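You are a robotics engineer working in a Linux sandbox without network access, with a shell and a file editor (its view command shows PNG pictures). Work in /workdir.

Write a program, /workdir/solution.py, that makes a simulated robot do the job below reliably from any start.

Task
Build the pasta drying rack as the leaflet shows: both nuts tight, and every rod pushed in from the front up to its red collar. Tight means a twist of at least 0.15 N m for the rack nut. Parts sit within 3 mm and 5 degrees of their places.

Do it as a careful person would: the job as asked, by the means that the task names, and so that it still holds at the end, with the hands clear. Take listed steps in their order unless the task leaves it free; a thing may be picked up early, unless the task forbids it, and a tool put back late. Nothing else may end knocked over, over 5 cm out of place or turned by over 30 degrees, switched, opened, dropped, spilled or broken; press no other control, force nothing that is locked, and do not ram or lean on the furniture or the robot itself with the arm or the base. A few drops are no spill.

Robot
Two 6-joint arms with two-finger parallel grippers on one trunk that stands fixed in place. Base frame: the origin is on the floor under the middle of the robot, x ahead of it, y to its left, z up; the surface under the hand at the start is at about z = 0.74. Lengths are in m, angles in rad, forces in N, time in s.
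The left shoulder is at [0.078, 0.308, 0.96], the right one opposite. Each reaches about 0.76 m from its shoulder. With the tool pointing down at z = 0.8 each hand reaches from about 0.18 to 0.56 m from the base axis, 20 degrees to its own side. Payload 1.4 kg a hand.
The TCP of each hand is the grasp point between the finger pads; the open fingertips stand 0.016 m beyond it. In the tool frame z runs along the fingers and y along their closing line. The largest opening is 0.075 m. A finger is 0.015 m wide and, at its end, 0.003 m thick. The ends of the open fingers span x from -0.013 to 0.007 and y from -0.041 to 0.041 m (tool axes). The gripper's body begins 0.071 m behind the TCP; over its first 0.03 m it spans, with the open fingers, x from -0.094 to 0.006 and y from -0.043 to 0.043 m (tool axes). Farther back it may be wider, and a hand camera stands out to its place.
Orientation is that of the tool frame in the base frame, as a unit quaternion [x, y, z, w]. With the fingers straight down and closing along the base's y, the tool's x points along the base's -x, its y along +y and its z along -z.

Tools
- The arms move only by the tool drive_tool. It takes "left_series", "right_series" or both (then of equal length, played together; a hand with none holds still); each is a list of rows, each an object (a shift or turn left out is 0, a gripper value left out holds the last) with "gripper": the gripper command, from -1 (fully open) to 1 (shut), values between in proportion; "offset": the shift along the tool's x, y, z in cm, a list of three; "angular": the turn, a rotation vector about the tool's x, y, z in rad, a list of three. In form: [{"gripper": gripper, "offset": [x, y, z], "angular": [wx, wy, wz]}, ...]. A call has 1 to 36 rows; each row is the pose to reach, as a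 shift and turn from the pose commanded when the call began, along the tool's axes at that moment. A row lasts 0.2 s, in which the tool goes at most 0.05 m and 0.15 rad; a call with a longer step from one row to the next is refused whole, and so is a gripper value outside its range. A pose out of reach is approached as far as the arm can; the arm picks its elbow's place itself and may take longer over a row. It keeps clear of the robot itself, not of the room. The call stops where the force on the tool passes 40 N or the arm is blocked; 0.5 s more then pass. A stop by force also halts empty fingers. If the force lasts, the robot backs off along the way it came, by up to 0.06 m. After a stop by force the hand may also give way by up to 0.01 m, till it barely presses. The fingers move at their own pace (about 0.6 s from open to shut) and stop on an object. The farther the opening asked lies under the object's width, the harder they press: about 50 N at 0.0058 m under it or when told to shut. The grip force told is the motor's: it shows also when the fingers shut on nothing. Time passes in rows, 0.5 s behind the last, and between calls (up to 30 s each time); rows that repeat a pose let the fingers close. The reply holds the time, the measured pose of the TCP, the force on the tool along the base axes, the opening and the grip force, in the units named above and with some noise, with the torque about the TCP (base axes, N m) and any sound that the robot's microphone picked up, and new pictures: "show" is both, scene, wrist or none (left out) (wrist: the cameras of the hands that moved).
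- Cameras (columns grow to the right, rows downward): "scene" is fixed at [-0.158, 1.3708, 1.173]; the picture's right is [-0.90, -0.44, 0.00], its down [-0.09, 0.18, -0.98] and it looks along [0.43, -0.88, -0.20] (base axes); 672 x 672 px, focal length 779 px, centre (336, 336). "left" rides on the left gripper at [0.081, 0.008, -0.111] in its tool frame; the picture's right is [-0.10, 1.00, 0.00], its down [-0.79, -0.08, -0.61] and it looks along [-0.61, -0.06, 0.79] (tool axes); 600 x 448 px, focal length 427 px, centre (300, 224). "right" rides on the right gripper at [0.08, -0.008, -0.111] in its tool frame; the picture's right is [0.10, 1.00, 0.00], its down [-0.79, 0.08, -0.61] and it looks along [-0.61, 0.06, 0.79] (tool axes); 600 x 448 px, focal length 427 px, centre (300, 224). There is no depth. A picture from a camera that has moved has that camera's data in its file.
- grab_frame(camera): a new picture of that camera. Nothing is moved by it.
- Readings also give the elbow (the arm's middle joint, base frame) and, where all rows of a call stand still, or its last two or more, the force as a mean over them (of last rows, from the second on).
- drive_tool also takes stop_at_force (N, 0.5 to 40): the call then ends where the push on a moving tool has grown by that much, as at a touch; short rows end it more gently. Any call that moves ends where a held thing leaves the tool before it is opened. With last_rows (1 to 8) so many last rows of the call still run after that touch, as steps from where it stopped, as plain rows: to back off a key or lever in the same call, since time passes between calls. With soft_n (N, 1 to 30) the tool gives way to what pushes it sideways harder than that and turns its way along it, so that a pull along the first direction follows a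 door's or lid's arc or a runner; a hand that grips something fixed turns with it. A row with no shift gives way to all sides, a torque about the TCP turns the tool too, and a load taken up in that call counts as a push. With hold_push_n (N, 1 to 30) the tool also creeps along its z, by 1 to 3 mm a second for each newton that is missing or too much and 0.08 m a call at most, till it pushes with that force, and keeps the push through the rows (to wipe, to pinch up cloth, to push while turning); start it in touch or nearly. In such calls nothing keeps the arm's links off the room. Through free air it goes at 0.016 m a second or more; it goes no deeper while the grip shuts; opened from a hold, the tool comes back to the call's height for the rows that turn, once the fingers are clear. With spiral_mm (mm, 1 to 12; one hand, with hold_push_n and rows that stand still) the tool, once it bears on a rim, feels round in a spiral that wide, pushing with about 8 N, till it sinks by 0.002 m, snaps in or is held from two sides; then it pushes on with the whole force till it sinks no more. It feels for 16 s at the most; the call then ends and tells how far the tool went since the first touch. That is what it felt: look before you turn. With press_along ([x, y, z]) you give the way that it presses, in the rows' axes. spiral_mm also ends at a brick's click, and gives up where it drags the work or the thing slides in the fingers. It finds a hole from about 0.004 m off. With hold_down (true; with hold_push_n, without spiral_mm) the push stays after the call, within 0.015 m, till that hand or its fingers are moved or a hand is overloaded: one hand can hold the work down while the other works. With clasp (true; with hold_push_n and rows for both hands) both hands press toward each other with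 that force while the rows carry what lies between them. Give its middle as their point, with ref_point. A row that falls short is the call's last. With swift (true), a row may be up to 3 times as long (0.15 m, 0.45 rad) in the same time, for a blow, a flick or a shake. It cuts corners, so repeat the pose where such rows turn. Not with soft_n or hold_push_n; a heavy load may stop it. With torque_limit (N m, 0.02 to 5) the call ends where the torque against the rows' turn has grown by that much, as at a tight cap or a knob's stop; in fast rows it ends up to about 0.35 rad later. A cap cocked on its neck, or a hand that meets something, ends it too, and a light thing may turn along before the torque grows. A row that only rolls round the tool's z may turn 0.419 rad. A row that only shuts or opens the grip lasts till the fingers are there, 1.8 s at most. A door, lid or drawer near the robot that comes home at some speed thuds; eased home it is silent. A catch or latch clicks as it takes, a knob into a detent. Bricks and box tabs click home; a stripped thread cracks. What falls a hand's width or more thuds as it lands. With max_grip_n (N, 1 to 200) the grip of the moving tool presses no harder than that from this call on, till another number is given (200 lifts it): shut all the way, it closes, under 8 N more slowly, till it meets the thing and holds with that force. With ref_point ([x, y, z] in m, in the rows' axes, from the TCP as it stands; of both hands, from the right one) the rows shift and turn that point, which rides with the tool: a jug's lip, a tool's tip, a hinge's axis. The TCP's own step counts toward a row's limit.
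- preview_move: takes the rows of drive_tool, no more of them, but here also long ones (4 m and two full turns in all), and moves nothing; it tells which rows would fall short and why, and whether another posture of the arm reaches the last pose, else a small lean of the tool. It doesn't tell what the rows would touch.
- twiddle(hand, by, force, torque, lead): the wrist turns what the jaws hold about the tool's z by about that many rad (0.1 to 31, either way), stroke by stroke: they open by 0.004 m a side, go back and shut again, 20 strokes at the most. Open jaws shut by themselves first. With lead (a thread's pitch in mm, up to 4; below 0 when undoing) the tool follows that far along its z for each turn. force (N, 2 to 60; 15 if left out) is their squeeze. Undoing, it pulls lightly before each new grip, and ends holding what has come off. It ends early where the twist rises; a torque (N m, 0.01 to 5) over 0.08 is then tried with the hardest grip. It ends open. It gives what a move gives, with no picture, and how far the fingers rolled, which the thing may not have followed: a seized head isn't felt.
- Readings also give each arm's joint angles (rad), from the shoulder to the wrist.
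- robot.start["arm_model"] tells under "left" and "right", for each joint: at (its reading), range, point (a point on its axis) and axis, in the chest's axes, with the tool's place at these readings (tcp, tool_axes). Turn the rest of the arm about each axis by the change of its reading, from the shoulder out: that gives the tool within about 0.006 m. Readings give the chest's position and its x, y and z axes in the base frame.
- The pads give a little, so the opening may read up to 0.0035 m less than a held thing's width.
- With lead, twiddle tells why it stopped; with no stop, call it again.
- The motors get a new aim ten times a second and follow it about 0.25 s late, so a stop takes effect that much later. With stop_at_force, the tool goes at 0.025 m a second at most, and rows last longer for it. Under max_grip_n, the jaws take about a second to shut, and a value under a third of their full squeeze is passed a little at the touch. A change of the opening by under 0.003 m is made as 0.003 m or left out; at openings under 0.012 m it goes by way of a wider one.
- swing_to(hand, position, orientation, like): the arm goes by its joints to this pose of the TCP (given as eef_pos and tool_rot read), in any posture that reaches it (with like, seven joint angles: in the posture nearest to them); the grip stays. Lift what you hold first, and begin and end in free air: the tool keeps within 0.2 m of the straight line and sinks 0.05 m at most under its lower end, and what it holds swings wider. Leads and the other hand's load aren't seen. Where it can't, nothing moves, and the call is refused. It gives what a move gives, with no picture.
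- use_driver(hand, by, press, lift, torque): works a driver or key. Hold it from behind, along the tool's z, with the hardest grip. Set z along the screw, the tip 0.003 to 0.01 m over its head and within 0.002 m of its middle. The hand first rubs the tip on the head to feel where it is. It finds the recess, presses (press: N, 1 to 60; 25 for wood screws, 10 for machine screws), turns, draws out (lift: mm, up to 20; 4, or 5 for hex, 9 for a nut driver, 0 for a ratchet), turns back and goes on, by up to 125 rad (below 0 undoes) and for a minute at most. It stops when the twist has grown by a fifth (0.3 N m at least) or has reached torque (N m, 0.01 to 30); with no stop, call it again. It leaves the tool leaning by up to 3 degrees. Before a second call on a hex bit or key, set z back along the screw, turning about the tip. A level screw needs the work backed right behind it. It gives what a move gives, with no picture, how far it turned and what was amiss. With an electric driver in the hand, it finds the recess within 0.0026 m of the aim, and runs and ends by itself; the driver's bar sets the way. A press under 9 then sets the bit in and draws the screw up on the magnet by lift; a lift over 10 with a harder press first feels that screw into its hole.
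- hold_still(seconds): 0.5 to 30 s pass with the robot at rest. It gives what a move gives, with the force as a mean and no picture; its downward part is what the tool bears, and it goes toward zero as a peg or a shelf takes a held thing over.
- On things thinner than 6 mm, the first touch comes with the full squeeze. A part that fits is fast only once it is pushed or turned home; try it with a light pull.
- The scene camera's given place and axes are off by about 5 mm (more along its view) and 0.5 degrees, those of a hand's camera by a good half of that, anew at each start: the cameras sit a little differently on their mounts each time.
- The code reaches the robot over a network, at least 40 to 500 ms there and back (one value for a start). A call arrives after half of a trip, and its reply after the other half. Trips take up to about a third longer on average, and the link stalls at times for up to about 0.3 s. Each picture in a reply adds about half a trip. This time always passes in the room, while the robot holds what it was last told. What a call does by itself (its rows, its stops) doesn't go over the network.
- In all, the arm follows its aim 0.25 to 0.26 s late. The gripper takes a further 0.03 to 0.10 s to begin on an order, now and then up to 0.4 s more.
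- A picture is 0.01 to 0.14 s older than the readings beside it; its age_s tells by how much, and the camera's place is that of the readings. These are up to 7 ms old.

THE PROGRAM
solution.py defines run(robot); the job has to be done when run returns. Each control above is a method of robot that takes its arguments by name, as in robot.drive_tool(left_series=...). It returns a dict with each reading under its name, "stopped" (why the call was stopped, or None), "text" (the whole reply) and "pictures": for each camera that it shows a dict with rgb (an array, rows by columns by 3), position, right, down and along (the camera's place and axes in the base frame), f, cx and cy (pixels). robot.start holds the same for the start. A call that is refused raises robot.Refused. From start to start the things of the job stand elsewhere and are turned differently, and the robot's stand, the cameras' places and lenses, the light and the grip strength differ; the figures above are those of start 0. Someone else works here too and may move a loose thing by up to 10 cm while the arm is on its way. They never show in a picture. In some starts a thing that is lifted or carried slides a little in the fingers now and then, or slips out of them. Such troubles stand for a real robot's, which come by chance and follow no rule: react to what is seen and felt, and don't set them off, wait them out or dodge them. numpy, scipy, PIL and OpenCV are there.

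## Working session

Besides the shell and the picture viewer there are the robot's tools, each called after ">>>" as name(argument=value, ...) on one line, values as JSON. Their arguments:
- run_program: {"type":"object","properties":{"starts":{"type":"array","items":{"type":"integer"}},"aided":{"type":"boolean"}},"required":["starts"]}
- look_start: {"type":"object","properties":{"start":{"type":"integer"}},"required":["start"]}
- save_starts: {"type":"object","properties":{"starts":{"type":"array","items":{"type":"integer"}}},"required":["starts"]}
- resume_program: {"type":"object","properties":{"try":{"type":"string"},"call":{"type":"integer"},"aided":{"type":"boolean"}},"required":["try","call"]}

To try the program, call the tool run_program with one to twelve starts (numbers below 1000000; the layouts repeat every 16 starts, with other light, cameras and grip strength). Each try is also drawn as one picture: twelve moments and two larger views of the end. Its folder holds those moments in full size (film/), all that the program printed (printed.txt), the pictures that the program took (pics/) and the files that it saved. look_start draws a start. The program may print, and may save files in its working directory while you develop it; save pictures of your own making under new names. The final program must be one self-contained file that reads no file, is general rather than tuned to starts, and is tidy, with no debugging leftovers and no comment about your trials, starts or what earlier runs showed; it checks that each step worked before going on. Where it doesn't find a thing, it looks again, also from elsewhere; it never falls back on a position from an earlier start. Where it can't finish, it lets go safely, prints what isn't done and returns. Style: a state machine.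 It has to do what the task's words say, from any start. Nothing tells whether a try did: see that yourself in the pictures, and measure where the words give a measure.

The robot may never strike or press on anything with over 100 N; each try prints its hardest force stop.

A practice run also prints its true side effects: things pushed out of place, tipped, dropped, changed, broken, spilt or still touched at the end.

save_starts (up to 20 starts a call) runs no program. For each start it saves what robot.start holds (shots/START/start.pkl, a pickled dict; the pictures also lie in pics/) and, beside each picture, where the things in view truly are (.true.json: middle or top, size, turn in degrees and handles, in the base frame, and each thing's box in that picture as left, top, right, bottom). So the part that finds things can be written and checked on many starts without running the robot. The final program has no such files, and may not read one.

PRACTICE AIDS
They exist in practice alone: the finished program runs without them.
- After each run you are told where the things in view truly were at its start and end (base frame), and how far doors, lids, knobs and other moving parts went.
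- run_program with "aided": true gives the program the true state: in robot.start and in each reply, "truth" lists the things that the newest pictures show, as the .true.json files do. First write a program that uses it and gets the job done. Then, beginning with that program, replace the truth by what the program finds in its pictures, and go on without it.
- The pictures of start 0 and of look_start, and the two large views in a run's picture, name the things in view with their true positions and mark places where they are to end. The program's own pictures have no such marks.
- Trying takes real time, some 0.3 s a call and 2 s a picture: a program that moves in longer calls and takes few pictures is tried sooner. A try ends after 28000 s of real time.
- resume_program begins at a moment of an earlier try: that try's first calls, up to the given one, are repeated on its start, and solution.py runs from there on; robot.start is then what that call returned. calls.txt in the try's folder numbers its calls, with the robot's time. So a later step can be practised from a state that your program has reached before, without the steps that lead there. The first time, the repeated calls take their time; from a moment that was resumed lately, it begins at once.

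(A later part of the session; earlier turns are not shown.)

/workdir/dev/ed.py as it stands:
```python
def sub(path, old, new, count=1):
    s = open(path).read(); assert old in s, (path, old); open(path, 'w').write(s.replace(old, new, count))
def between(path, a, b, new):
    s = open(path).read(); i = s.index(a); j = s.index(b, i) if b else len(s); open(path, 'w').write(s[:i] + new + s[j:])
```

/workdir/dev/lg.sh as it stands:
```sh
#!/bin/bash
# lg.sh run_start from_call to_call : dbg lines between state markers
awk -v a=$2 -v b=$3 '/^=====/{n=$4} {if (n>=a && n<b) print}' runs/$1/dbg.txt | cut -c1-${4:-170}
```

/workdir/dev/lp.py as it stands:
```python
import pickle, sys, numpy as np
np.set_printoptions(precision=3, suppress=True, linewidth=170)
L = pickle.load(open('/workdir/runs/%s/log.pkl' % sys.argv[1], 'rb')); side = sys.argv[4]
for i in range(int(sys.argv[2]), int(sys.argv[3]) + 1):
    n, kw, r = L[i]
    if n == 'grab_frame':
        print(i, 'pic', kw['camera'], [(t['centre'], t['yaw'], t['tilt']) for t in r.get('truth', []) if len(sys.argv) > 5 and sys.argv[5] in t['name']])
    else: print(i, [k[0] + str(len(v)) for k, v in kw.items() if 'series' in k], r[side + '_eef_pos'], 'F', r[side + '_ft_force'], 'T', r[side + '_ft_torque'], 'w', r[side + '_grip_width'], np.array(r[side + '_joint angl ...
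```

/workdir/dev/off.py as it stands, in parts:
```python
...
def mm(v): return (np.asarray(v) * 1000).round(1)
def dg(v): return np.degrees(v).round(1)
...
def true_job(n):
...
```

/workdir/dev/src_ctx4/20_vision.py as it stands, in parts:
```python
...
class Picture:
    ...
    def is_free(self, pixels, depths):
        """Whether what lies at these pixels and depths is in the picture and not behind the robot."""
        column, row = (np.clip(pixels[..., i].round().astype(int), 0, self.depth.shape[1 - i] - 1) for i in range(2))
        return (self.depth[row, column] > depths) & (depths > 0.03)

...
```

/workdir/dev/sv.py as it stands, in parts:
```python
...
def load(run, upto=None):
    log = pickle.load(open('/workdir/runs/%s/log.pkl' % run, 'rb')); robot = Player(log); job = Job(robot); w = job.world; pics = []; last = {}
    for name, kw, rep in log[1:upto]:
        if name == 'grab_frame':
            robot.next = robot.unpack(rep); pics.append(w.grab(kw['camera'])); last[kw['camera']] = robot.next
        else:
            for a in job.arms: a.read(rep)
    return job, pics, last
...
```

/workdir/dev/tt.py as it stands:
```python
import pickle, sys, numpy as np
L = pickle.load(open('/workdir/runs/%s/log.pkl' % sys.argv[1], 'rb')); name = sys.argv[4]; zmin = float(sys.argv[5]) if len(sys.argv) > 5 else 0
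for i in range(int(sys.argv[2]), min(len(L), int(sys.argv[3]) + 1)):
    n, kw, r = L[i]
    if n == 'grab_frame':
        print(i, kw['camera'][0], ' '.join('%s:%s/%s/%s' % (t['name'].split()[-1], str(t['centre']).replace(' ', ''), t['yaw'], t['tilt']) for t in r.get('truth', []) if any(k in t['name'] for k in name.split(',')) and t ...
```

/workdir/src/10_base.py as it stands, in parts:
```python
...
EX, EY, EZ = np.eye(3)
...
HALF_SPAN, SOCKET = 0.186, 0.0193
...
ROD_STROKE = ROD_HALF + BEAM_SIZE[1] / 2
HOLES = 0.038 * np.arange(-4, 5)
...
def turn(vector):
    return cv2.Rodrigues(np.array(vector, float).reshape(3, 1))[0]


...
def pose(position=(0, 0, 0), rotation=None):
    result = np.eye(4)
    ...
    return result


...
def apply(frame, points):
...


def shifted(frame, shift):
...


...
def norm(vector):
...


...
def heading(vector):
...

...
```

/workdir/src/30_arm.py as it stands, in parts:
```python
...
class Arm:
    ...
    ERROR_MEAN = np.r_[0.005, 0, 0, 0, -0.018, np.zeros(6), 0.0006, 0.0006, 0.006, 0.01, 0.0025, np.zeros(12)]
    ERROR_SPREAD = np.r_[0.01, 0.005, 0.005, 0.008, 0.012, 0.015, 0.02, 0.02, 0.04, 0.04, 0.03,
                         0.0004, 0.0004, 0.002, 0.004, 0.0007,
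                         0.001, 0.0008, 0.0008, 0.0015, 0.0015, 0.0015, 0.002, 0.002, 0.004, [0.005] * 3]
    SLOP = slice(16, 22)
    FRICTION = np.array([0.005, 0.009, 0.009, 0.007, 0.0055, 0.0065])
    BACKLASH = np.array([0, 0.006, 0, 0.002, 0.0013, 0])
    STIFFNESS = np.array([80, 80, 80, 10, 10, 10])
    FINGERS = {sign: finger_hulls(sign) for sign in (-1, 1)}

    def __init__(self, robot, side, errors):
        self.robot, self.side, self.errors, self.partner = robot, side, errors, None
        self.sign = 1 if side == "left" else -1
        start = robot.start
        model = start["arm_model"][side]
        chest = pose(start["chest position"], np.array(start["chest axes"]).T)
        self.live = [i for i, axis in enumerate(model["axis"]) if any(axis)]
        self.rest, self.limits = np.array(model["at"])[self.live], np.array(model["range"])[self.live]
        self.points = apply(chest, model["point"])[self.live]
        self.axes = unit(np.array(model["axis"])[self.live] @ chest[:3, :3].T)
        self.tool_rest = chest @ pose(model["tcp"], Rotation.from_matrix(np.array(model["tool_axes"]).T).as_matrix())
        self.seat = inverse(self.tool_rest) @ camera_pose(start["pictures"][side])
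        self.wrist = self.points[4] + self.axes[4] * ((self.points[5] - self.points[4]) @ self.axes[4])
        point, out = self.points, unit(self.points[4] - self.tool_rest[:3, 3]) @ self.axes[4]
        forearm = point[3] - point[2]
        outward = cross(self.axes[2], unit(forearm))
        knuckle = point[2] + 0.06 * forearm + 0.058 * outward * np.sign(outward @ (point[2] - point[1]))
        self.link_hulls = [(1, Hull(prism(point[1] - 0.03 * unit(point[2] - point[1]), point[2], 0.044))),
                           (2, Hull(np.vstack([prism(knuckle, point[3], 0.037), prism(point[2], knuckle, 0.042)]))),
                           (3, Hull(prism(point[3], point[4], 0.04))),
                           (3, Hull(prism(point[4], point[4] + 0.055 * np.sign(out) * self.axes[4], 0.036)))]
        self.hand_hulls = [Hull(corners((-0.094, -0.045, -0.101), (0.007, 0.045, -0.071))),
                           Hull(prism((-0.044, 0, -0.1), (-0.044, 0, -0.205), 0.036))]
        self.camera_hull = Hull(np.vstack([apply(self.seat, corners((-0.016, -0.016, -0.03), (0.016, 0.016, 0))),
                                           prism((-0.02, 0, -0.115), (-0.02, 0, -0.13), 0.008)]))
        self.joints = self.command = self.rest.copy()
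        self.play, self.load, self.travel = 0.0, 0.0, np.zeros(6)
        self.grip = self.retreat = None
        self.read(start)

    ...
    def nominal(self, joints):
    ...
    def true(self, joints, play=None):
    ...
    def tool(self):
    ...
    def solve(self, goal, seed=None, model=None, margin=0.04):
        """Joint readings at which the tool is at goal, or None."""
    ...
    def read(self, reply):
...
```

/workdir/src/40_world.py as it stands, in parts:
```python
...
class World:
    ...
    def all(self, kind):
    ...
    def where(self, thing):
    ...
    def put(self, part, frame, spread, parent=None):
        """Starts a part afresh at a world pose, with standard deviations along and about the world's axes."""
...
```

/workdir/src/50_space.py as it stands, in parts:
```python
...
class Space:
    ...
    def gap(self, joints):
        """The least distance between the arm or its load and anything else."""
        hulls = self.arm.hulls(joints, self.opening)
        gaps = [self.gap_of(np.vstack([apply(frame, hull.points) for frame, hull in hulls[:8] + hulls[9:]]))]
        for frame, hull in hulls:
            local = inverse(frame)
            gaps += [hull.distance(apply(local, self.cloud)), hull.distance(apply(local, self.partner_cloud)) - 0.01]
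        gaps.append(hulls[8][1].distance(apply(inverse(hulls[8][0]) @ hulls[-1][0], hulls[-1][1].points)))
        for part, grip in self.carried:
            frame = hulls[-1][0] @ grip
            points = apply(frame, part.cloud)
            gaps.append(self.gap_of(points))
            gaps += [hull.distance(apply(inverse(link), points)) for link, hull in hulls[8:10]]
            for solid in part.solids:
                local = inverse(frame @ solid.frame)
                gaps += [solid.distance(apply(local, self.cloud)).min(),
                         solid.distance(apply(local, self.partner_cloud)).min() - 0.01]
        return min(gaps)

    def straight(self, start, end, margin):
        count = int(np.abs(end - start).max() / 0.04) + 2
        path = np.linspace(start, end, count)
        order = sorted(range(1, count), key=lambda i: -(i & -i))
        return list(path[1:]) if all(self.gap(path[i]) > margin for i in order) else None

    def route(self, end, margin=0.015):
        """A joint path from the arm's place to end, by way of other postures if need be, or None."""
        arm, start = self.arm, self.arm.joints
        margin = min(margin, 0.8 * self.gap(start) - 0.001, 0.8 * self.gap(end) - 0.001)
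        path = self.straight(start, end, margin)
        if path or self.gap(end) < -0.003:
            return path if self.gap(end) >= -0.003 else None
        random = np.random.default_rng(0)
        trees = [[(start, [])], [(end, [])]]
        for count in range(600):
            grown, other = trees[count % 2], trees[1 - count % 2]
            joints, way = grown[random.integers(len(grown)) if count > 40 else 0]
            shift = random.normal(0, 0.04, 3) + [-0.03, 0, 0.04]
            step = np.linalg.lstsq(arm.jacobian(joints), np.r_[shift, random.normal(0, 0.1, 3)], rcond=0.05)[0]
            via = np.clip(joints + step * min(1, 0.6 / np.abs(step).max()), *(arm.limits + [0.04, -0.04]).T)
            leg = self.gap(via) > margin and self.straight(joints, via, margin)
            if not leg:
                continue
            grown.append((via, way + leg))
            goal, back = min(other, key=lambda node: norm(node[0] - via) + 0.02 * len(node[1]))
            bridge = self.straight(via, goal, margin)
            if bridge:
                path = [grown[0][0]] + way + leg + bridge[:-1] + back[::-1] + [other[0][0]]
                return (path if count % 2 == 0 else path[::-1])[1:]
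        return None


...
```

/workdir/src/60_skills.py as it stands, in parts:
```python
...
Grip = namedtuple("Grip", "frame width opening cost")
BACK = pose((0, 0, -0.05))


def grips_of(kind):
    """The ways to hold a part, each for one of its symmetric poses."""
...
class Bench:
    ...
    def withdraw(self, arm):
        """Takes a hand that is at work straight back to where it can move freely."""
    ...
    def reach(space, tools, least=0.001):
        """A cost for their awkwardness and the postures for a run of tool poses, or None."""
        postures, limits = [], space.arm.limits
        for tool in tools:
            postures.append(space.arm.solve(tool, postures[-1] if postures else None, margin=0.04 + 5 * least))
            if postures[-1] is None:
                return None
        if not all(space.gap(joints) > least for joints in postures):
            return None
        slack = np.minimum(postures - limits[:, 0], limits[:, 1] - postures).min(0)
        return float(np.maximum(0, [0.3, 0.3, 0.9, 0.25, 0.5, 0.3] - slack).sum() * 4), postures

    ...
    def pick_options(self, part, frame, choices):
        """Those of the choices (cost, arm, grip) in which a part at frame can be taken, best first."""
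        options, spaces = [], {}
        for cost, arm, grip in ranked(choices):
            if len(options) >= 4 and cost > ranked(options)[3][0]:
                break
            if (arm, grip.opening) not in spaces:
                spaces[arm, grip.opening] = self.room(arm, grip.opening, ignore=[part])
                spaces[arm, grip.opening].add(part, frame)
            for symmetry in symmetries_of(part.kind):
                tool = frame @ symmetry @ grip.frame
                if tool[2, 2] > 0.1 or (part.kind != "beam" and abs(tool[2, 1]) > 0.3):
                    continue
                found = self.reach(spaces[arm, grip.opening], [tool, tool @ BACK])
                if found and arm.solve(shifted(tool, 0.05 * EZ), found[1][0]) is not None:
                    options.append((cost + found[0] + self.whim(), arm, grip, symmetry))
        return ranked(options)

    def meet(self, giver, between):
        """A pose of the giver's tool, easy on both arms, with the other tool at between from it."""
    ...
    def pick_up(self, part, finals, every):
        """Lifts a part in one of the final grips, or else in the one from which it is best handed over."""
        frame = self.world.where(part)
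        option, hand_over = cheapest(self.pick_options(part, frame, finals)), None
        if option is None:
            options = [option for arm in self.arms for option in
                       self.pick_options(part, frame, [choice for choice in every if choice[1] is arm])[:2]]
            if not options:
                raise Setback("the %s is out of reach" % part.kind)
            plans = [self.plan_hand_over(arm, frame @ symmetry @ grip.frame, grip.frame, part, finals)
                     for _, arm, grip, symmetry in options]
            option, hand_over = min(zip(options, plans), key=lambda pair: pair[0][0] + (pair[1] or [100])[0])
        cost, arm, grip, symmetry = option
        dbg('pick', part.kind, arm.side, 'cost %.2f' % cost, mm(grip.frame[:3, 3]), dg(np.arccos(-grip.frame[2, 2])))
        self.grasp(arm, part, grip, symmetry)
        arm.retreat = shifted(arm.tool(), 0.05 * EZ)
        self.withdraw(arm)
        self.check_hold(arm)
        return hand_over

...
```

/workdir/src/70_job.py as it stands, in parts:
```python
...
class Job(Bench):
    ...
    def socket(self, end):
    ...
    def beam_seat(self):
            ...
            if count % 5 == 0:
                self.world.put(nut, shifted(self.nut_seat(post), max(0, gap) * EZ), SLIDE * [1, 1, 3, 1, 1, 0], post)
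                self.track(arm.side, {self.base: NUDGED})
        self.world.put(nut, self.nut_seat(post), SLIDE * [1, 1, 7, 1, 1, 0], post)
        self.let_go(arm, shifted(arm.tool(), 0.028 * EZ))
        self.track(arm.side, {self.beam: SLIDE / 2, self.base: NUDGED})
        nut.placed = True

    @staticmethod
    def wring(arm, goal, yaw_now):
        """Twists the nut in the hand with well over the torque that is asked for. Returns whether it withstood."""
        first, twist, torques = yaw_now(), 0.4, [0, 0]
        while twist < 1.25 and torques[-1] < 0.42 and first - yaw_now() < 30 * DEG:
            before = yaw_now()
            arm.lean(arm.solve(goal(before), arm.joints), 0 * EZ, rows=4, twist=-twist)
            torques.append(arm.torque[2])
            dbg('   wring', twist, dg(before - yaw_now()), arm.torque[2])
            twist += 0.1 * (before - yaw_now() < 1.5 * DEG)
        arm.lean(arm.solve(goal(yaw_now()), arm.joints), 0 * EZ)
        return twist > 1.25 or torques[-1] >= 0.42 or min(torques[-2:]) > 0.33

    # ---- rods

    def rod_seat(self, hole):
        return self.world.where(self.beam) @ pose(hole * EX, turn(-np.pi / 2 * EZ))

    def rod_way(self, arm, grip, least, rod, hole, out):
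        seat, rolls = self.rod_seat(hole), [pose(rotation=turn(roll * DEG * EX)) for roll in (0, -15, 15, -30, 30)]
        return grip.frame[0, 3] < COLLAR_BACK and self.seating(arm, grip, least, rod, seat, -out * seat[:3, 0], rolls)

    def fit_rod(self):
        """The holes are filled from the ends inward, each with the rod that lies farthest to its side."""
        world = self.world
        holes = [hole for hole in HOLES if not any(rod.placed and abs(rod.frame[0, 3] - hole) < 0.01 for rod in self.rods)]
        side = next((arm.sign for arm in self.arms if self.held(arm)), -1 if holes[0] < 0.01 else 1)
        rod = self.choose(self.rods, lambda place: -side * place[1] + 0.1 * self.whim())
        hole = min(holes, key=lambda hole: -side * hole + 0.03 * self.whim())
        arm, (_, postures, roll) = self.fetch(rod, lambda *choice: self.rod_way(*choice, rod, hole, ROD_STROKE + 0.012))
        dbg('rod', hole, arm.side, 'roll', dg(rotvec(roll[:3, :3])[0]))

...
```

```bash
cd /workdir; dev/lg.sh 021_start46 56 110 210 | head -60; python3 dev/lp.py 021_start46 62 72 left post | cut -c1-260;  python3 dev/lp.py 021_start46 62 72 right post | cut -c1-260; cat dev/off.py dev/pl5.py
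```

```text
===== POST call 56 t 114.3
pick post left cost 0.62 [  0.   0. 165.] 47.0
  pic 4 c58 left jump [-0.2  0.3  0.7] [-0.   -0.07  0.03] 0.1s post:46/46
confirm post 46 46
  pic 5 c60 left jump [-0.1 -0.   0. ] [-0.    0.01  0.  ] 0.1s post:34/34
confirm post 34 34
grasp post left width 25.4 miss [-1.2 -0.1 -0.1]
  pic 6 c67 left jump [ 0. -0. -0.] [ 0. -0. -0.] 0.3s post:24/24
      held post est-true [-11.    1.1 -36.8] true [0.658, 0.159, 0.939] -96.0 4 inhand [121.8  -0.1 111.6] [-0.07  0.39  0.13]
re-anchor [   8.7  -10.    26.6 -111.   -35.3   15.4]
  pic 7 c70 left jump [ 0. -0.  0.] [-0.   -0.01 -0.  ] 0.5s rest:24/24 post:4/23
      held post est-true [-33.5   0.5  -0.3] true [0.518, 0.333, 0.9] -91.0 27 inhand [121.8  -0.2 111.6] [-0.18  0.43  0.22]
  pic 8 c71 scene jump [-0.1  0.2  0.1] [ 0. -0. -0.] 0.2s base:66/68 beam:132/132 rest:45/57 post:19/22,8/89 nut:28/28,28/28 rod:43/95,53/95,39/95,52/93,51/95,69/97,86/97,83/97,85/97
      held post est-true [-35.2  -0.5  -4.4] true [0.52, 0.334, 0.904] -91.0 27 inhand [121.7  -0.3 111.7] [-0.17  0.4   0.23]
doubts [2.3]
watch right off -5.15 rise 10 0
  pic 9 c73 right jump [ 0.7 -0.4 -2.7] [-0.22  0.22 -0.06] 1.3s base:27/34 beam:1/8 post:1/64 nut:22/27 rod:53/87,20/42,37/40,32/40
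      held post est-true [-34.1   0.8  -0.6] true [0.521, 0.334, 0.904] -91.0 27 inhand [121.8  -0.3 111.6] [-0.15  0.44  0.23]
  pic 10 c74 right jump [ 0.1 -0.1 -0. ] [0.   0.02 0.02] 0.7s base:28/35 beam:1/8 post:1/64 nut:22/27 rod:55/87,18/42,36/39,32/40
      held post est-true [-33.9  -0.3  -0.7] true [0.521, 0.335, 0.904] -91.0 27 inhand [121.7  -0.3 111.7] [-0.14  0.43  0.24]
doubts [1.8]
watch right off 51.45 rise 10 0
  pic 11 c76 right jump [ 0.2 -0.1 -0.1] [-0.01  0.    0.01] 0.8s base:29/34 beam:1/7 post:1/64 nut:22/27 rod:53/88,20/42,34/40,36/41
      held post est-true [-33.7  -0.3  -0.7] true [0.521, 0.335, 0.904] -91.0 27 inhand [121.7  -0.3 111.7] [-0.12  0.44  0.25]
  pic 12 c77 right jump [ 0.  -0.1 -0. ] [-0.    0.    0.01] 0.7s base:29/34 beam:1/7 post:1/64 nut:22/27 rod:52/88,21/42,34/40,38/41
      held post est-true [-33.6  -0.4  -0.8] true [0.521, 0.335, 0.904] -91.0 27 inhand [121.7  -0.3 111.8] [-0.12  0.44  0.24]
doubts [1.8]
watch right off -48.42 rise 10 0
  pic 13 c79 right jump [ 0.1 -0.   0. ] [ 0.01 -0.01  0.01] 0.9s base:29/34 beam:2/8 post:1/64 nut:22/27 rod:52/87,20/42,35/39,34/40
      held post est-true [-33.3  -0.3  -0.6] true [0.521, 0.335, 0.904] -91.0 27 inhand [121.7  -0.3 111.8] [-0.13  0.46  0.25]
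  pic 14 c80 right jump [ 0. -0. -0.] [ 0. -0.  0.] 0.8s base:29/34 beam:1/8 post:1/64 nut:22/27 rod:53/87,19/42,35/39,34/40
      held post est-true [-33.3  -0.3  -0.6] true [0.521, 0.335, 0.904] -91.0 27 inhand [121.7  -0.3 111.8] [-0.12  0.47  0.26]
  pic 15 c88 right jump [-0.1 -0.  -0.1] [-0.01  0.02  0.01] 0.8s base:28/31 beam:1/7 post:4/58 nut:21/27 rod:32/67,16/39,32/33,31/38
      held post est-true [-32.8  -0.5  -0.9] true [0.516, 0.324, 0.888] -92.0 26 inhand [121.8  -0.3 111.8] [-0.1   0.47  0.29]
line up post 30.5
  pic 16 c96 right jump [-0.  -0.  -0.1] [-0.01  0.02  0.02] 0.9s base:28/30 beam:1/7 post:5/68 nut:21/27 rod:39/68,27/48,32/39,36/45
      held post est-true [-32.7  -0.5  -3. ] true [0.533, 0.328, 0.897] -92.0 30 inhand [121.8  -0.3 111.8] [-0.07  0.47  0.34]
line up post 8.2
  pic 17 c104 right jump [-0.  -0.  -0.1] [-0.01  0.01  0.01] 1.1s base:27/31 beam:1/7 post:1/67 nut:22/27 rod:51/82,25/49,29/36,40/46
      held post est-true [-33.1   0.1  -3.3] true [0.54, 0.324, 0.901] -92.0 31 inhand [121.8  -0.3 111.8] [-0.07  0.46  0.34]
line up post 4.1
  pic 18 c112 right jump [-0. -0. -0.] [-0.    0.01  0.01] 1.1s base:27/31 beam:1/7 post:0/67 nut:22/27 rod:51/83,26/47,35/39,40/46
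      held post est-true [-33.3  -0.2  -3.2] true [0.539, 0.326, 0.9] -92.0 31 inhand [121.8  -0.3 111.8] [-0.09  0.47  0.32]
line up post 3.9
   feed left 24.8 force 0.0 [ 0.6  1.  -1.8]
   feed left 15.4 force 0.0 [ 0.4 -1.  -0.5]
   feed left 7.1 force 0.0 [ 1.4 -1.1  2.8]
   feed left 0.5 force 0.0 [ 0.5 -0.5  0.9]
   feed left 0.4 force 0.0 [ 0.4 -0.9  1.5]
  pic 19 c121 right jump [-0.  0.  0.] [ 0.01 -0.    0.01] 1.0s base:27/28 beam:1/7 post:8/54 nut:0/27 rod:25/65,24/44,35/38,38/45
  pic 20 c122 left jump [0.1 0.5 0.1] [ 0.05 -0.03  0.14] 0.8s base:21/21 rest:11/12 post:0/43 rod:58/68,53/65,46/54,49/61
  pic 21 c123 scene jump [-0.   0.1  0. ] [ 0.  0. -0.] 0.4s base:18/18 beam:132/132 rest:16/16 post:3/72 nut:28/28,0/28 rod:39/82,22/40,26/62,17/22,38/79,68/97,84/97,83/97,83/97
released post [ 11. 169.] [ 0.  -0.   0.3] [0.01 0.1  0.  ]
!!!!! SETBACK POST the post did not stay in its place call 123
62 ['l2'] [0.6597, 0.1607, 0.9191] F [1.9, -1.6, 0.9] T [0.05, 0.09, -0.04] w 0.0603 [0.264 0.958 0.799 0.651 1.735 0.117] 
63 ['l2'] [0.6584, 0.1589, 0.9189] F [6.1, -1.4, 1.6] T [-0.02, -0.01, 0.0] w 0.0603 [0.267 0.951 0.813 0.644 1.735 0.117] 
64 ['l2'] [0.6582, 0.159, 0.9181] F [4.4, -1.4, 2.3] T [-0.01, 0.02, -0.02] w 0.0603 [0.267 0.951 0.815 0.644 1.735 0.117] 
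65 ['l3'] [0.6583, 0.1585, 0.9181] F [1.2, -0.4, 0.6] T [-0.07, 0.02, 0.03] w 0.0254 [0.269 0.953 0.812 0.646 1.737 0.117] 
66 ['l10'] [0.6553, 0.1612, 0.9484] F [11.0, -3.3, -0.1] T [0.03, 0.17, 0.02] w 0.0254 [0.265 1.087 0.407 0.962 1.737 0.115] 
67 pic left [([0.658, 0.159, 0.939], -96.0, 4), ([0.631, -0.018, 0.87], -96.0, 0), ([0.64, 0.071, 0.753], -96.0, 0)]
68 ['l16'] [0.53, 0.3108, 0.9597] F [1.0, -1.4, -4.9] T [-0.17, -0.47, 0.01] w 0.0253 [-0.037  0.229  1.829  0.262  1.525 -0.033] 
69 ['l4'] [0.4965, 0.3315, 0.9433] F [-6.1, -1.3, -3.9] T [-0.05, 0.07, 0.04] w 0.0253 [-0.058  0.23   1.806  0.449  1.593 -0.065] 
70 pic left [([0.518, 0.333, 0.9], -91.0, 27), ([0.631, -0.018, 0.87], -96.0, 0)]
71 pic scene [([0.52, 0.334, 0.904], -91.0, 27), ([0.631, -0.018, 0.87], -96.0, 0)]
72 ['r35'] [0.4994, 0.3329, 0.9482] F [-4.2, -1.1, -3.4] T [-0.04, -0.03, 0.01] w 0.0253 [-0.059  0.23   1.791  0.456  1.593 -0.066] 
62 ['l2'] [0.2469, -0.4717, 0.9997] F [-1.2, 1.9, -2.0] T [-0.02, -0.02, 0.02] w 0.075 [-0.71  -0.061  1.791  1.255  1.508 -0.442] 
63 ['l2'] [0.2469, -0.4717, 0.9998] F [-1.7, 1.0, -0.6] T [-0.03, -0.08, 0.04] w 0.075 [-0.71  -0.061  1.791  1.255  1.508 -0.442] 
64 ['l2'] [0.2469, -0.4717, 0.9998] F [0.1, 1.0, -1.5] T [0.0, -0.04, 0.03] w 0.075 [-0.71  -0.061  1.791  1.255  1.508 -0.442] 
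65 ['l3'] [0.2469, -0.4717, 0.9998] F [-2.1, 2.3, -1.8] T [0.01, -0.06, 0.01] w 0.075 [-0.71  -0.061  1.791  1.255  1.508 -0.442] 
66 ['l10'] [0.2468, -0.4718, 1.0001] F [-0.7, 1.4, -0.3] T [0.04, -0.05, 0.06] w 0.075 [-0.71  -0.061  1.791  1.257  1.508 -0.442] 
67 pic left [([0.658, 0.159, 0.939], -96.0, 4), ([0.631, -0.018, 0.87], -96.0, 0), ([0.64, 0.071, 0.753], -96.0, 0)]
68 ['l16'] [0.2469, -0.4718, 1.0002] F [-0.1, 1.2, -1.0] T [-0.03, 0.0, 0.05] w 0.075 [-0.71  -0.061  1.789  1.257  1.508 -0.442] 
69 ['l4'] [0.2469, -0.4719, 1.0002] F [-0.9, 0.7, -1.1] T [-0.01, -0.02, 0.03] w 0.075 [-0.71  -0.061  1.789  1.257  1.508 -0.442] 
70 pic left [([0.518, 0.333, 0.9], -91.0, 27), ([0.631, -0.018, 0.87], -96.0, 0)]
71 pic scene [([0.52, 0.334, 0.904], -91.0, 27), ([0.631, -0.018, 0.87], -96.0, 0)]
72 ['r35'] [0.4678, 0.2565, 0.8186] F [-4.5, -5.8, 2.1] T [-0.08, 0.07, 0.06] w 0.0701 [ 0.894  1.384  0.457  0.408  1.347 -0.136] 
"""offline helpers: exec the sources, build a Job with true part poses for a saved start"""
import glob, json, pickle, sys
for f in sorted(glob.glob('/workdir/src/*.py')): exec(compile(open(f).read(), f, 'exec'))
np.set_printoptions(precision=4, suppress=True, linewidth=170)
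def dbg(*a): pass
def mm(v): return (np.asarray(v) * 1000).round(1)
def dg(v): return np.degrees(v).round(1)
class Fake:
    def __init__(s, n): s.start = pickle.load(open('/workdir/shots/%d/start.pkl' % n, 'rb'))
def truth(n):
    out = []
    for c in ('scene', 'left', 'right'):
        for t in json.load(open('/workdir/shots/%d/pics/000_%s.true.json' % (n, c)))['things']:
            if not any(u['name'] == t['name'] and u['centre'] == t['centre'] for u in out): out.append(t)
    return out
def true_job(n):
    job = Job(Fake(n)); w = job.world; z = np.zeros(6)
    for t in truth(n):
        c, yaw = t['centre'], t['yaw'] * DEG
        k = {'rack base': 'base', 'rack beam': 'beam', 'rack post': 'post', 'rack nut': 'nut', 'drying rod': 'rod', 'post rest': 'rest'}.get(t['name'])
        if not k: continue
        p = next(p for p in w.all(k) if p.frame is None)
        if k in ('base', 'beam', 'rest'): yaw = np.pi / 2 + wrap(yaw - np.pi / 2, np.pi)
        if k == 'rod': yaw = wrap(yaw + np.pi / 2, np.pi)
        w.put(p, flat(c[0], c[1], {'post': 0.766, 'nut': 0.74}.get(k, c[2]), yaw), z)
    return job
exec(open('/workdir/dev/off.py').read())
import time
for n in map(int, sys.argv[1:]):
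    job = true_job(n); w = job.world; z = np.zeros(6); t0 = time.time()
    job.first_poses = {p: w.where(p) for p in w.known()}
    frame = w.where(job.base); line = '%2d strain %s' % (n, mm(job.strain(frame))); options = []
    for way, length in itertools.product([sign * axis for sign in (-1, 1) for axis in frame[:3, :2].T], (0.02, 0.03, 0.04)):
        goal = shifted(frame, length * way)
        if job.strain(goal) < job.strain(frame) - 0.003 and job.is_clear(job.base, goal, 0.008):
            options += [(1000 * job.strain(goal) + 50 * length + cost, way, length, *rest) for cost, *rest in job.push_options(frame, way, length)]
    if options:
        o = cheapest(options); w.put(job.base, shifted(frame, o[1] * o[2]), z); line += ' shift %s %s %s (%d) -> %s' % (o[1], o[2], o[3].side, len(options), mm(job.strain(w.where(job.base))))
    def direct(part, plan):
        every = [(grip.cost, arm, grip) for arm in job.arms for grip in grips_of(part.kind)]
        finals = [(cost + way[0], arm, grip) for cost, arm, grip in every for way in [plan(arm, grip, 0.003)] if way]
        o = cheapest(job.pick_options(part, w.where(part), finals))
        return ' %s%d:%s' % (part.kind[0], len(finals), '%s%.1f' % (o[1].side[0], o[0]) if o else '--')
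    for end in (1, -1):
        post = job.choose(job.posts, lambda place: norm(place - job.socket(end)[:3, 3]))
        line += direct(post, lambda *c: job.seating(*c, post, job.socket(end), 0.035 * EZ, symmetries_of("post")))
        w.put(post, job.socket(end), z, job.base); post.placed = True
    line += direct(job.beam, lambda arm, grip, least: grip.width == BEAM_SIZE[2] and job.seating(arm, grip, least, job.beam, job.beam_seat(), 0.054 * EZ))
    w.put(job.beam, job.beam_seat(), z, job.base)
    for post in sorted(job.posts, key=lambda p: -w.where(p)[1, 3]):
        if not any(p.frame is not None and not p.placed for p in job.nuts): break
        nut = job.choose(job.nuts, lambda place: -place[1])
        line += direct(nut, lambda *c: job.stroke(*c, post)); w.put(nut, job.nut_seat(post), z, post); nut.placed = True
    for k in (0, 1, 2, 3, 4, 8, 7, 6, 5):
        side = -1 if k < 5 else 1
        rods = [r for r in job.rods if r.frame is not None and not r.placed and side * (w.where(r)[1, 3] - frame[1, 3]) > 0]
        if not rods: line += ' ?'; continue
        rod = job.choose(rods, lambda place: -side * place[1])
        line += direct(rod, lambda *c: job.rod_way(*c, rod, HOLES[k], ROD_STROKE + 0.012)); w.put(rod, job.rod_seat(HOLES[k]), z, job.beam); rod.placed = True
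    print(line, '%.0fs' % (time.time() - t0), flush=True)
```

```bash
cd /workdir; cat dev/ed.py; cp -r src dev/src_ctx5
python3 - <<'EOF'
exec(open('/workdir/dev/off.py').read())
j = true_job(0); print(j.arms[0].limits)
EOF
grep -h "^shift" runs/021_start{37,46}/dbg.txt; dev/lg.sh 021_start37 39 57 | grep feed; dev/lg.sh 021_start37 262 383 | grep -E "wring|stroke (1|2|3[0-9]|2[5-9]) " | head -30
```

```text
def sub(path, old, new, count=1):
    s = open(path).read(); assert old in s, (path, old); open(path, 'w').write(s.replace(old, new, count))
def between(path, a, b, new):
    s = open(path).read(); i = s.index(a); j = s.index(b, i) if b else len(s); open(path, 'w').write(s[:i] + new + s[j:])
[[-2.5831  3.0194]
 [-1.5359  2.0595]
 [ 0.0349  3.0543]
 [-1.5359  1.5359]
 [ 0.0349  3.1067]
 [-2.0595  2.0595]]
shift [1.    0.004 0.   ] right [286.7 140.4 766.1] [328.7 140.6 766.1]
shifted by [33.   1.  -0.  -0.   0.  -4.1] strain 0.0
shift [-0.0239 -0.9997  0.    ] left [514.5 402.7 765.8] [513.8 370.7 765.8]
shifted by [  0.6 -29.7   0.   -0.    0.   -7. ] strain 0.0
   feed left 41.5 force 0.0 [-1.9 -2.4 -0.8]
   feed left 34.2 force 0.0 [-3.1 -4.7  1.6]
   feed left 28.2 force 0.0 [-3.4 -6.   1.1]
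   feed left 23.7 force 0.0 [-1.6 -1.5  1.9]
   feed left 22.7 force 0.0 [-6.3 -7.7  2.2]
   feed left 21.5 force 2.5 [-6.2 -4.   2.4]
   feed left 19.6 force 5.0 [-9.3 -4.2  2.3]
   feed left 0.9 force 7.5 [-7.7 -2.9  2.2]
   feed left -9.6 force 7.5 [-7.6 -2.   1. ]
stroke 1 gap 6.0 [-1.1  0.5 -1.5] 27.4 0.09
stroke 2 gap 5.7 [-1.6  0.2 -0.7] 27.4 0.1
   wring 0.4 0.3 0.16
   wring 0.5 0.29 0.26
   wring 0.6 0.45 0.29
   wring 0.7 0.81 0.31
   wring 0.7999999999999999 1.18 0.39
   wring 0.8999999999999999 2.07 0.45
```

```bash
cd /workdir; cat > dev/e3.py <<'EOF'
exec(open('/workdir/dev/ed.py').read())
A, W, S, K, J = ('/workdir/src/%s.py' % n for n in ('30_arm', '40_world', '50_space', '60_skills', '70_job'))
# elbow
sub(A, "    FINGERS = {sign", "    LEAST_ELBOW = 0.56\n    FINGERS = {sign")
sub(A, "        self.points = apply(chest, model[\"point\"])[self.live]\n", "        self.limits[2, 0] = self.LEAST_ELBOW\n        self.points = apply(chest, model[\"point\"])[self.live]\n")
sub(K, "[0.3, 0.3, 0.9, 0.25, 0.5, 0.3]", "[0.3, 0.3, 0.4, 0.25, 0.5, 0.3]")
sub(K, "arm.solve(shifted(tool, 0.05 * EZ), found[1][0]) is not None", "arm.solve(shifted(tool, LIFT), found[1][0]) is not None")
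sub(K, "arm.retreat = shifted(arm.tool(), 0.05 * EZ)\n        self.withdraw(arm)", "arm.retreat = shifted(arm.tool(), LIFT)\n        self.withdraw(arm)")
sub(K, "BACK = pose((0, 0, -0.05))\n", "BACK, LIFT = pose((0, 0, -0.05)), 0.036 * EZ\n")
sub(J, "(0.02, 0.03, 0.04)):", "(0.015, 0.025, 0.033)):")
# routes
between(S, "    def straight(self", "        random = np.random", '''    @staticmethod
    def straight(start, end, is_free):
        count = int(np.abs(end - start).max() / 0.04) + 2
        path = np.linspace(start, end, count)
        order = sorted(range(1, count), key=lambda i: -(i & -i))
        return list(path[1:]) if all(is_free(path[i]) for i in order) else None

    def route(self, end):
        """A joint path from the arm's place to end, or None. It keeps the wider of the margins if it can."""
        start = self.arm.joints
        ends = [(joints, 0.8 * self.gap(joints) - 0.001) for joints in (start, end)]
        for margin, growth, tries in ((0.022, 0.05, 150), (0.015, 0.0, 500)) if ends[1][1] > -0.0035 else ():
            path = self.connect(start, end, tries, lambda joints: self.gap(joints) > min(
                [margin] + [gap + growth * norm(joints - other) for other, gap in ends]))
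            if path:
                return path
        return None

    def connect(self, start, end, tries, is_free):
        """Grows a tree of postures from either end till the two meet."""
        arm, path = self.arm, self.straight(start, end, is_free)
        if path:
            return path
''')
sub(S, "for count in range(600):", "for count in range(tries):")
sub(S, "leg = self.gap(via) > margin and self.straight(joints, via, margin)", "leg = is_free(via) and self.straight(joints, via, is_free)")
sub(S, "bridge = self.straight(via, goal, margin)", "bridge = self.straight(via, goal, is_free)")
sub(S, "hulls[-1][1].points)))\n", "hulls[-1][1].points)) + 0.008)\n")
EOF
python3 dev/e3.py; sed -i 's/(0.02, 0.03, 0.04)/(0.015, 0.025, 0.033)/' dev/pl5.py; (timeout 560 python3 dev/pl5.py 3 4 10 11 14 15 7 5 > /tmp/a.txt &  timeout 560 python3 dev/pl5.py 0 1 2 6 8 9 12 13 > /tmp/b.txt; wait); cat /tmp/a.txt /tmp/b.txt | cut -c1-260
```

```text
 3 strain 0.0 p9:l0.5 p11:l0.6 b45:-- n3:l1.3 n3:r1.3 r4:r0.0 r5:r0.0 r4:r0.0 r6:r0.0 r6:r0.3 r5:l0.0 r5:l0.0 r5:l0.0 r5:l0.0 36s
 4 strain 0.0 p11:l0.6 p11:l0.6 b45:-- n3:l1.2 n3:r1.3 r4:r0.0 r5:r0.0 r4:r0.0 r6:r0.0 r6:r0.0 r4:l0.0 r5:l0.0 r5:l0.0 r5:l0.0 36s
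10 strain 0.0 p10:l0.2 p11:r0.2 b45:-- n3:l1.3 n3:r1.3 r4:r0.0 r5:r0.0 r5:r0.0 r6:r0.0 r6:r0.3 r5:l0.0 r5:l0.0 r5:l0.0 r5:l0.0 34s
11 strain 0.0 p11:l0.6 p11:r0.3 b45:-- n3:l1.3 n3:r1.3 r4:r0.0 r5:r0.0 r5:r0.0 r6:r0.0 r6:r0.0 r4:l0.0 r5:l0.0 r5:l0.0 r6:l0.0 32s
14 strain 0.0 p7:l0.2 p12:l0.6 b35:-- n3:l1.3 n3:r2.4 r5:r0.3 r5:r0.3 r4:r0.7 r4:r0.8 r3:-- r3:l0.0 r3:l0.0 r3:l0.0 r3:l0.0 31s
15 strain 0.0 p9:l0.2 p9:r0.2 b50:-- n3:l1.4 n3:r1.4 r4:r0.0 r5:r0.0 r4:r0.0 r5:r0.0 r5:r0.1 r4:l0.0 r5:l0.0 r4:l0.0 r5:l0.0 36s
 7 strain 0.0 p13:l0.0 p9:r0.0 b29:-- n4:l1.7 n4:-- r5:r0.1 r5:r0.6 r6:r0.0 r6:r0.0 r6:r0.0 r6:l0.0 r6:l0.0 r5:l0.0 r6:l0.0 40s
 5 strain 38.3 shift [ 1. -0. -0.] 0.033 right (49) -> 5.7 p7:l0.0 p14:l0.0 b23:-- n4:-- n6:r1.3 r5:r0.0 r6:r0.0 r5:r0.3 r6:l0.0 r5:l0.0 r1:l0.8 r3:l0.0 r5:l0.5 r5:l0.5 44s
 0 strain 0.0 p10:l0.0 p10:r0.2 b21:-- n4:l1.2 r5:r0.0 r6:r0.0 r6:r0.0 r6:r0.0 r6:r0.0 r5:l0.0 r6:l0.0 r6:l0.0 r6:l0.0 37s
 1 strain 0.0 p9:l0.0 p14:l0.0 b23:-- n4:-- n6:-- r5:r0.0 r6:r0.0 r5:r0.0 r6:r0.0 r6:r0.3 r5:l1.0 r5:l0.5 r5:l0.0 r6:l0.0 42s
 2 strain 0.0 p11:l0.0 p12:r0.2 b38:-- n4:l1.1 n3:r1.2 r4:r0.0 r6:r0.0 r5:r0.0 r6:r0.0 r6:r0.3 r5:l0.0 r5:l0.0 r5:l0.0 r5:l0.0 33s
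 6 strain 0.0 p9:l0.0 p12:r0.0 b27:-- n4:l1.7 n4:r1.1 r5:r0.0 r6:r0.0 r5:r0.0 r6:r0.0 r6:r0.0 r5:l1.1 r5:l0.5 r5:l0.5 r6:l0.0 38s
 8 strain 0.0 p10:l0.0 p10:r0.0 b27:-- n4:l1.1 n4:r1.2 r5:r0.0 r6:r0.0 r6:r0.0 r6:r0.0 r6:r0.0 r5:l0.0 r6:l0.0 r6:l0.0 r6:l0.0 39s
 9 strain 0.0 p5:l0.2 p13:l0.2 b31:-- n4:l1.1 n5:r1.5 r5:r0.0 r6:r0.0 r6:r0.3 r5:r0.3 r5:l0.4 r2:l0.0 r3:l0.0 r5:l0.0 r5:l0.0 38s
12 strain 19.3 shift [ 0.0175 -0.9998 -0.    ] 0.025 left (30) -> 3.2 p9:l0.0 p14:r0.0 b23:-- n4:l1.1 r6:r0.0 r6:r0.0 r5:r0.0 r6:r0.0 r6:l0.3 r4:l1.0 r5:l0.0 r5:l0.0 r5:l0.0 37s
13 strain 0.0 p10:l0.2 p10:r0.0 b20:-- n4:l1.8 r5:r0.5 r6:r0.0 r6:r0.0 r6:r0.1 r6:r0.1 r5:l0.0 r6:l0.0 r6:l0.0 r6:l0.0 36s
```

```bash
cd /workdir; sed -i 's/LEAST_ELBOW = 0.56/LEAST_ELBOW = 0.5/; ' src/30_arm.py; sed -i 's/\[0.3, 0.3, 0.4, 0.25, 0.5, 0.3\]/[0.3, 0.3, 0.45, 0.25, 0.5, 0.3]/' src/60_skills.py; python3 dev/pl5.py 14 | cut -c1-260; python3 - <<'EOF'
exec(open('/workdir/dev/off.py').read())
import pickle
L = pickle.load(open('/workdir/runs/021_start46/log.pkl','rb'))
j = true_job(14); a = j.arms[0]
q = np.array(L[65][2]['left_joint angles'])[a.live]; T = a.nominal(q)[0]
for row in L[66][1]['left_series']:
    G = T @ pose(np.array(row['offset'])/100, turn(row['angular'])); a.limits[2,0]=0.03
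    q = a.solve(G, q, a.nominal); print(q)
for i in (66,67,68): print(L[i][2]['left_joint angles'], L[i][2]['clock'], L[i][2]['left_eef_pos'])
print(j.world.where(j.base)[:3,3], [j.world.where(r)[:2,3] for r in j.rods])
EOF
```

```text
14 strain 0.0 p7:l0.2 p12:l0.6 b35:-- n3:l1.3 n3:r2.3 r5:r0.3 r5:r0.3 r4:r0.7 r4:r0.8 r3:-- r3:l0.0 r3:l0.0 r3:l0.0 r3:l0.0 30s
[0.2684 0.9506 0.782  0.6502 1.7369 0.117 ]
[0.2675 0.9555 0.7377 0.6895 1.7365 0.1168]
[0.2667 0.9641 0.6888 0.7299 1.7362 0.1166]
[0.266  0.9743 0.6401 0.7684 1.7359 0.1165]
[0.2655 0.9864 0.5919 0.8045 1.7357 0.1164]
[0.2651 1.0017 0.5442 0.8369 1.7355 0.1163]
[0.2647 1.0164 0.4976 0.8688 1.7354 0.1162]
[0.2644 1.029  0.4571 0.8967 1.7352 0.1161]
[0.2643 1.0344 0.4387 0.9097 1.7352 0.1161]
[0.2643 1.0344 0.4387 0.9097 1.7352 0.1161]
[0.265, 1.087, 0.0, 0.407, 0.962, 1.737, 0.115] 129.3 [0.6553, 0.1612, 0.9484]Traceback (most recent call last):
  File "<stdin>", line 9, in <module>
KeyError: 'left_joint angles'
```

```bash
cd /workdir; sed -i 's/LEAST_ELBOW = 0.5$/LEAST_ELBOW = 0.54/' src/30_arm.py; sed -i 's/\[0.3, 0.3, 0.45, 0.25, 0.5, 0.3\]/[0.3, 0.3, 0.4, 0.25, 0.5, 0.3]/' src/60_skills.py; python3 - <<'EOF'
exec(open('/workdir/dev/off.py').read())
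job = true_job(14); w = job.world; z = np.zeros(6)
print(w.where(job.base)[:3,3], dg(heading(w.where(job.base)[:3,0])), [w.where(r)[:2,3] for r in job.rods], [dg(heading(w.where(r)[:3,0])) for r in job.rods])
for end, post in zip((1,-1), job.posts): w.put(post, job.socket(end), z, job.base)
w.put(job.beam, job.beam_seat(), z, job.base)
rods = sorted(job.rods, key=lambda r: w.where(r)[1,3])
for k in range(4): w.put(rods[k], job.rod_seat(HOLES[k]), z, job.beam)
rod = rods[4]
for k in (4,5):
  for arm in job.arms:
    for grip in grips_of('rod')[:5]:
        way = job.rod_way(arm, grip, 0.003, rod, HOLES[k], ROD_STROKE+0.012)
        po = job.pick_options(rod, w.where(rod), [(0, arm, grip)])
        print(k, arm.side, dg(np.arccos(-grip.frame[2,2])), way and round(way[0],2), [round(p[0],2) for p in po])
EOF
```

```text
[0.498 0.167 0.754] 89.0 [array([0.541, 0.564]), array([0.545, 0.53 ]), array([0.55 , 0.497]), array([0.554, 0.464]), array([ 0.574, -0.164]), array([ 0.562, -0.195]), array([ 0.55 , -0.226]), array([ 0.538, -0.256]), array([ 0.526, -0.288])] [np.float64(8.0), np.float64(8.0), np.float64(8.0), np.float64(8.0), np.float64(-21.0), np.float64(-21.0), np.float64(-21.0), np.float64(-21.0), np.float64(-21.0)]
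4 left 30.0 0.0 []
4 left 15.0 0.26 []
4 left 42.0 0.0 []
4 left 0.0 None []
4 left 20.0 None []
4 right 30.0 None [0.0]
4 right 15.0 None [0.0]
4 right 42.0 None [0.0]
4 right 0.0 None []
4 right 20.0 None []
5 left 30.0 0.0 []
5 left 15.0 0.19 []
5 left 42.0 0.0 []
5 left 0.0 None []
5 left 20.0 None []
5 right 30.0 None [0.0]
5 right 15.0 None [0.0]
5 right 42.0 1.14 [0.0]
5 right 0.0 None []
5 right 20.0 None []
```

```bash
cd /workdir; python3 - <<'EOF'
exec(open('/workdir/dev/off.py').read())
for n in range(16):
    job = true_job(n); w = job.world; B = w.where(job.base)
    sh = np.array([arm.true(arm.joints)[1][0, :2] for arm in job.arms])
    studs = apply(B, [(e*HALF_SPAN,0,0) for e in (-1,1)])
    print(n, B[:2,3], dg(heading(B[:3,0])), 'mid', mm(np.linalg.norm(B[:2,3]-sh,axis=1)), 'studs', mm(np.linalg.norm(studs[:,None,:2]-sh,axis=2).min(1)))
EOF
```

```text
0 [ 0.381 -0.014] 89.0 mid [445.6 426.3] studs [328.5 344.1]
1 [0.381 0.093] 91.0 mid [377.9 504.4] studs [380.7 313.7]
2 [0.447 0.044] 89.0 mid [459.9 514.2] studs [410.5 391.6]
3 [0.475 0.031] 91.0 mid [490.5 527.2] studs [438.2 415.3]
4 [0.47  0.021] 95.0 mid [491.8 516.9] studs [442.7 400. ]
5 [0.368 0.14 ] 90.0 mid [342.5 534.1] studs [395.2 303.9]
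6 [0.395 0.039] 88.0 mid [420.7 473.1] studs [357.9 344.8]
7 [ 0.377 -0.053] 79.0 mid [470.9 397.8] studs [283.7 386.8]
8 [0.392 0.006] 94.0 mid [439.7 447.8] studs [360.7 332.2]
9 [0.442 0.152] 94.0 mid [405.1 588.6] studs [472.4 366.1]
10 [0.474 0.03 ] 91.0 mid [490.2 525.6] studs [436.8 414.5]
11 [0.471 0.001] 92.0 mid [504.1 505.5] studs [428.3 415.2]
12 [0.383 0.125] 91.0 mid [362.9 530.7] studs [400.3 314.8]
13 [0.373 0.001] 93.0 mid [429.3 430.5] studs [337.9 319. ]
14 [0.498 0.167] 89.0 mid [453.1 636.8] studs [513.5 439.5]
15 [ 0.508 -0.013] 91.0 mid [542.6 527.9] studs [457.6 457.9]
```

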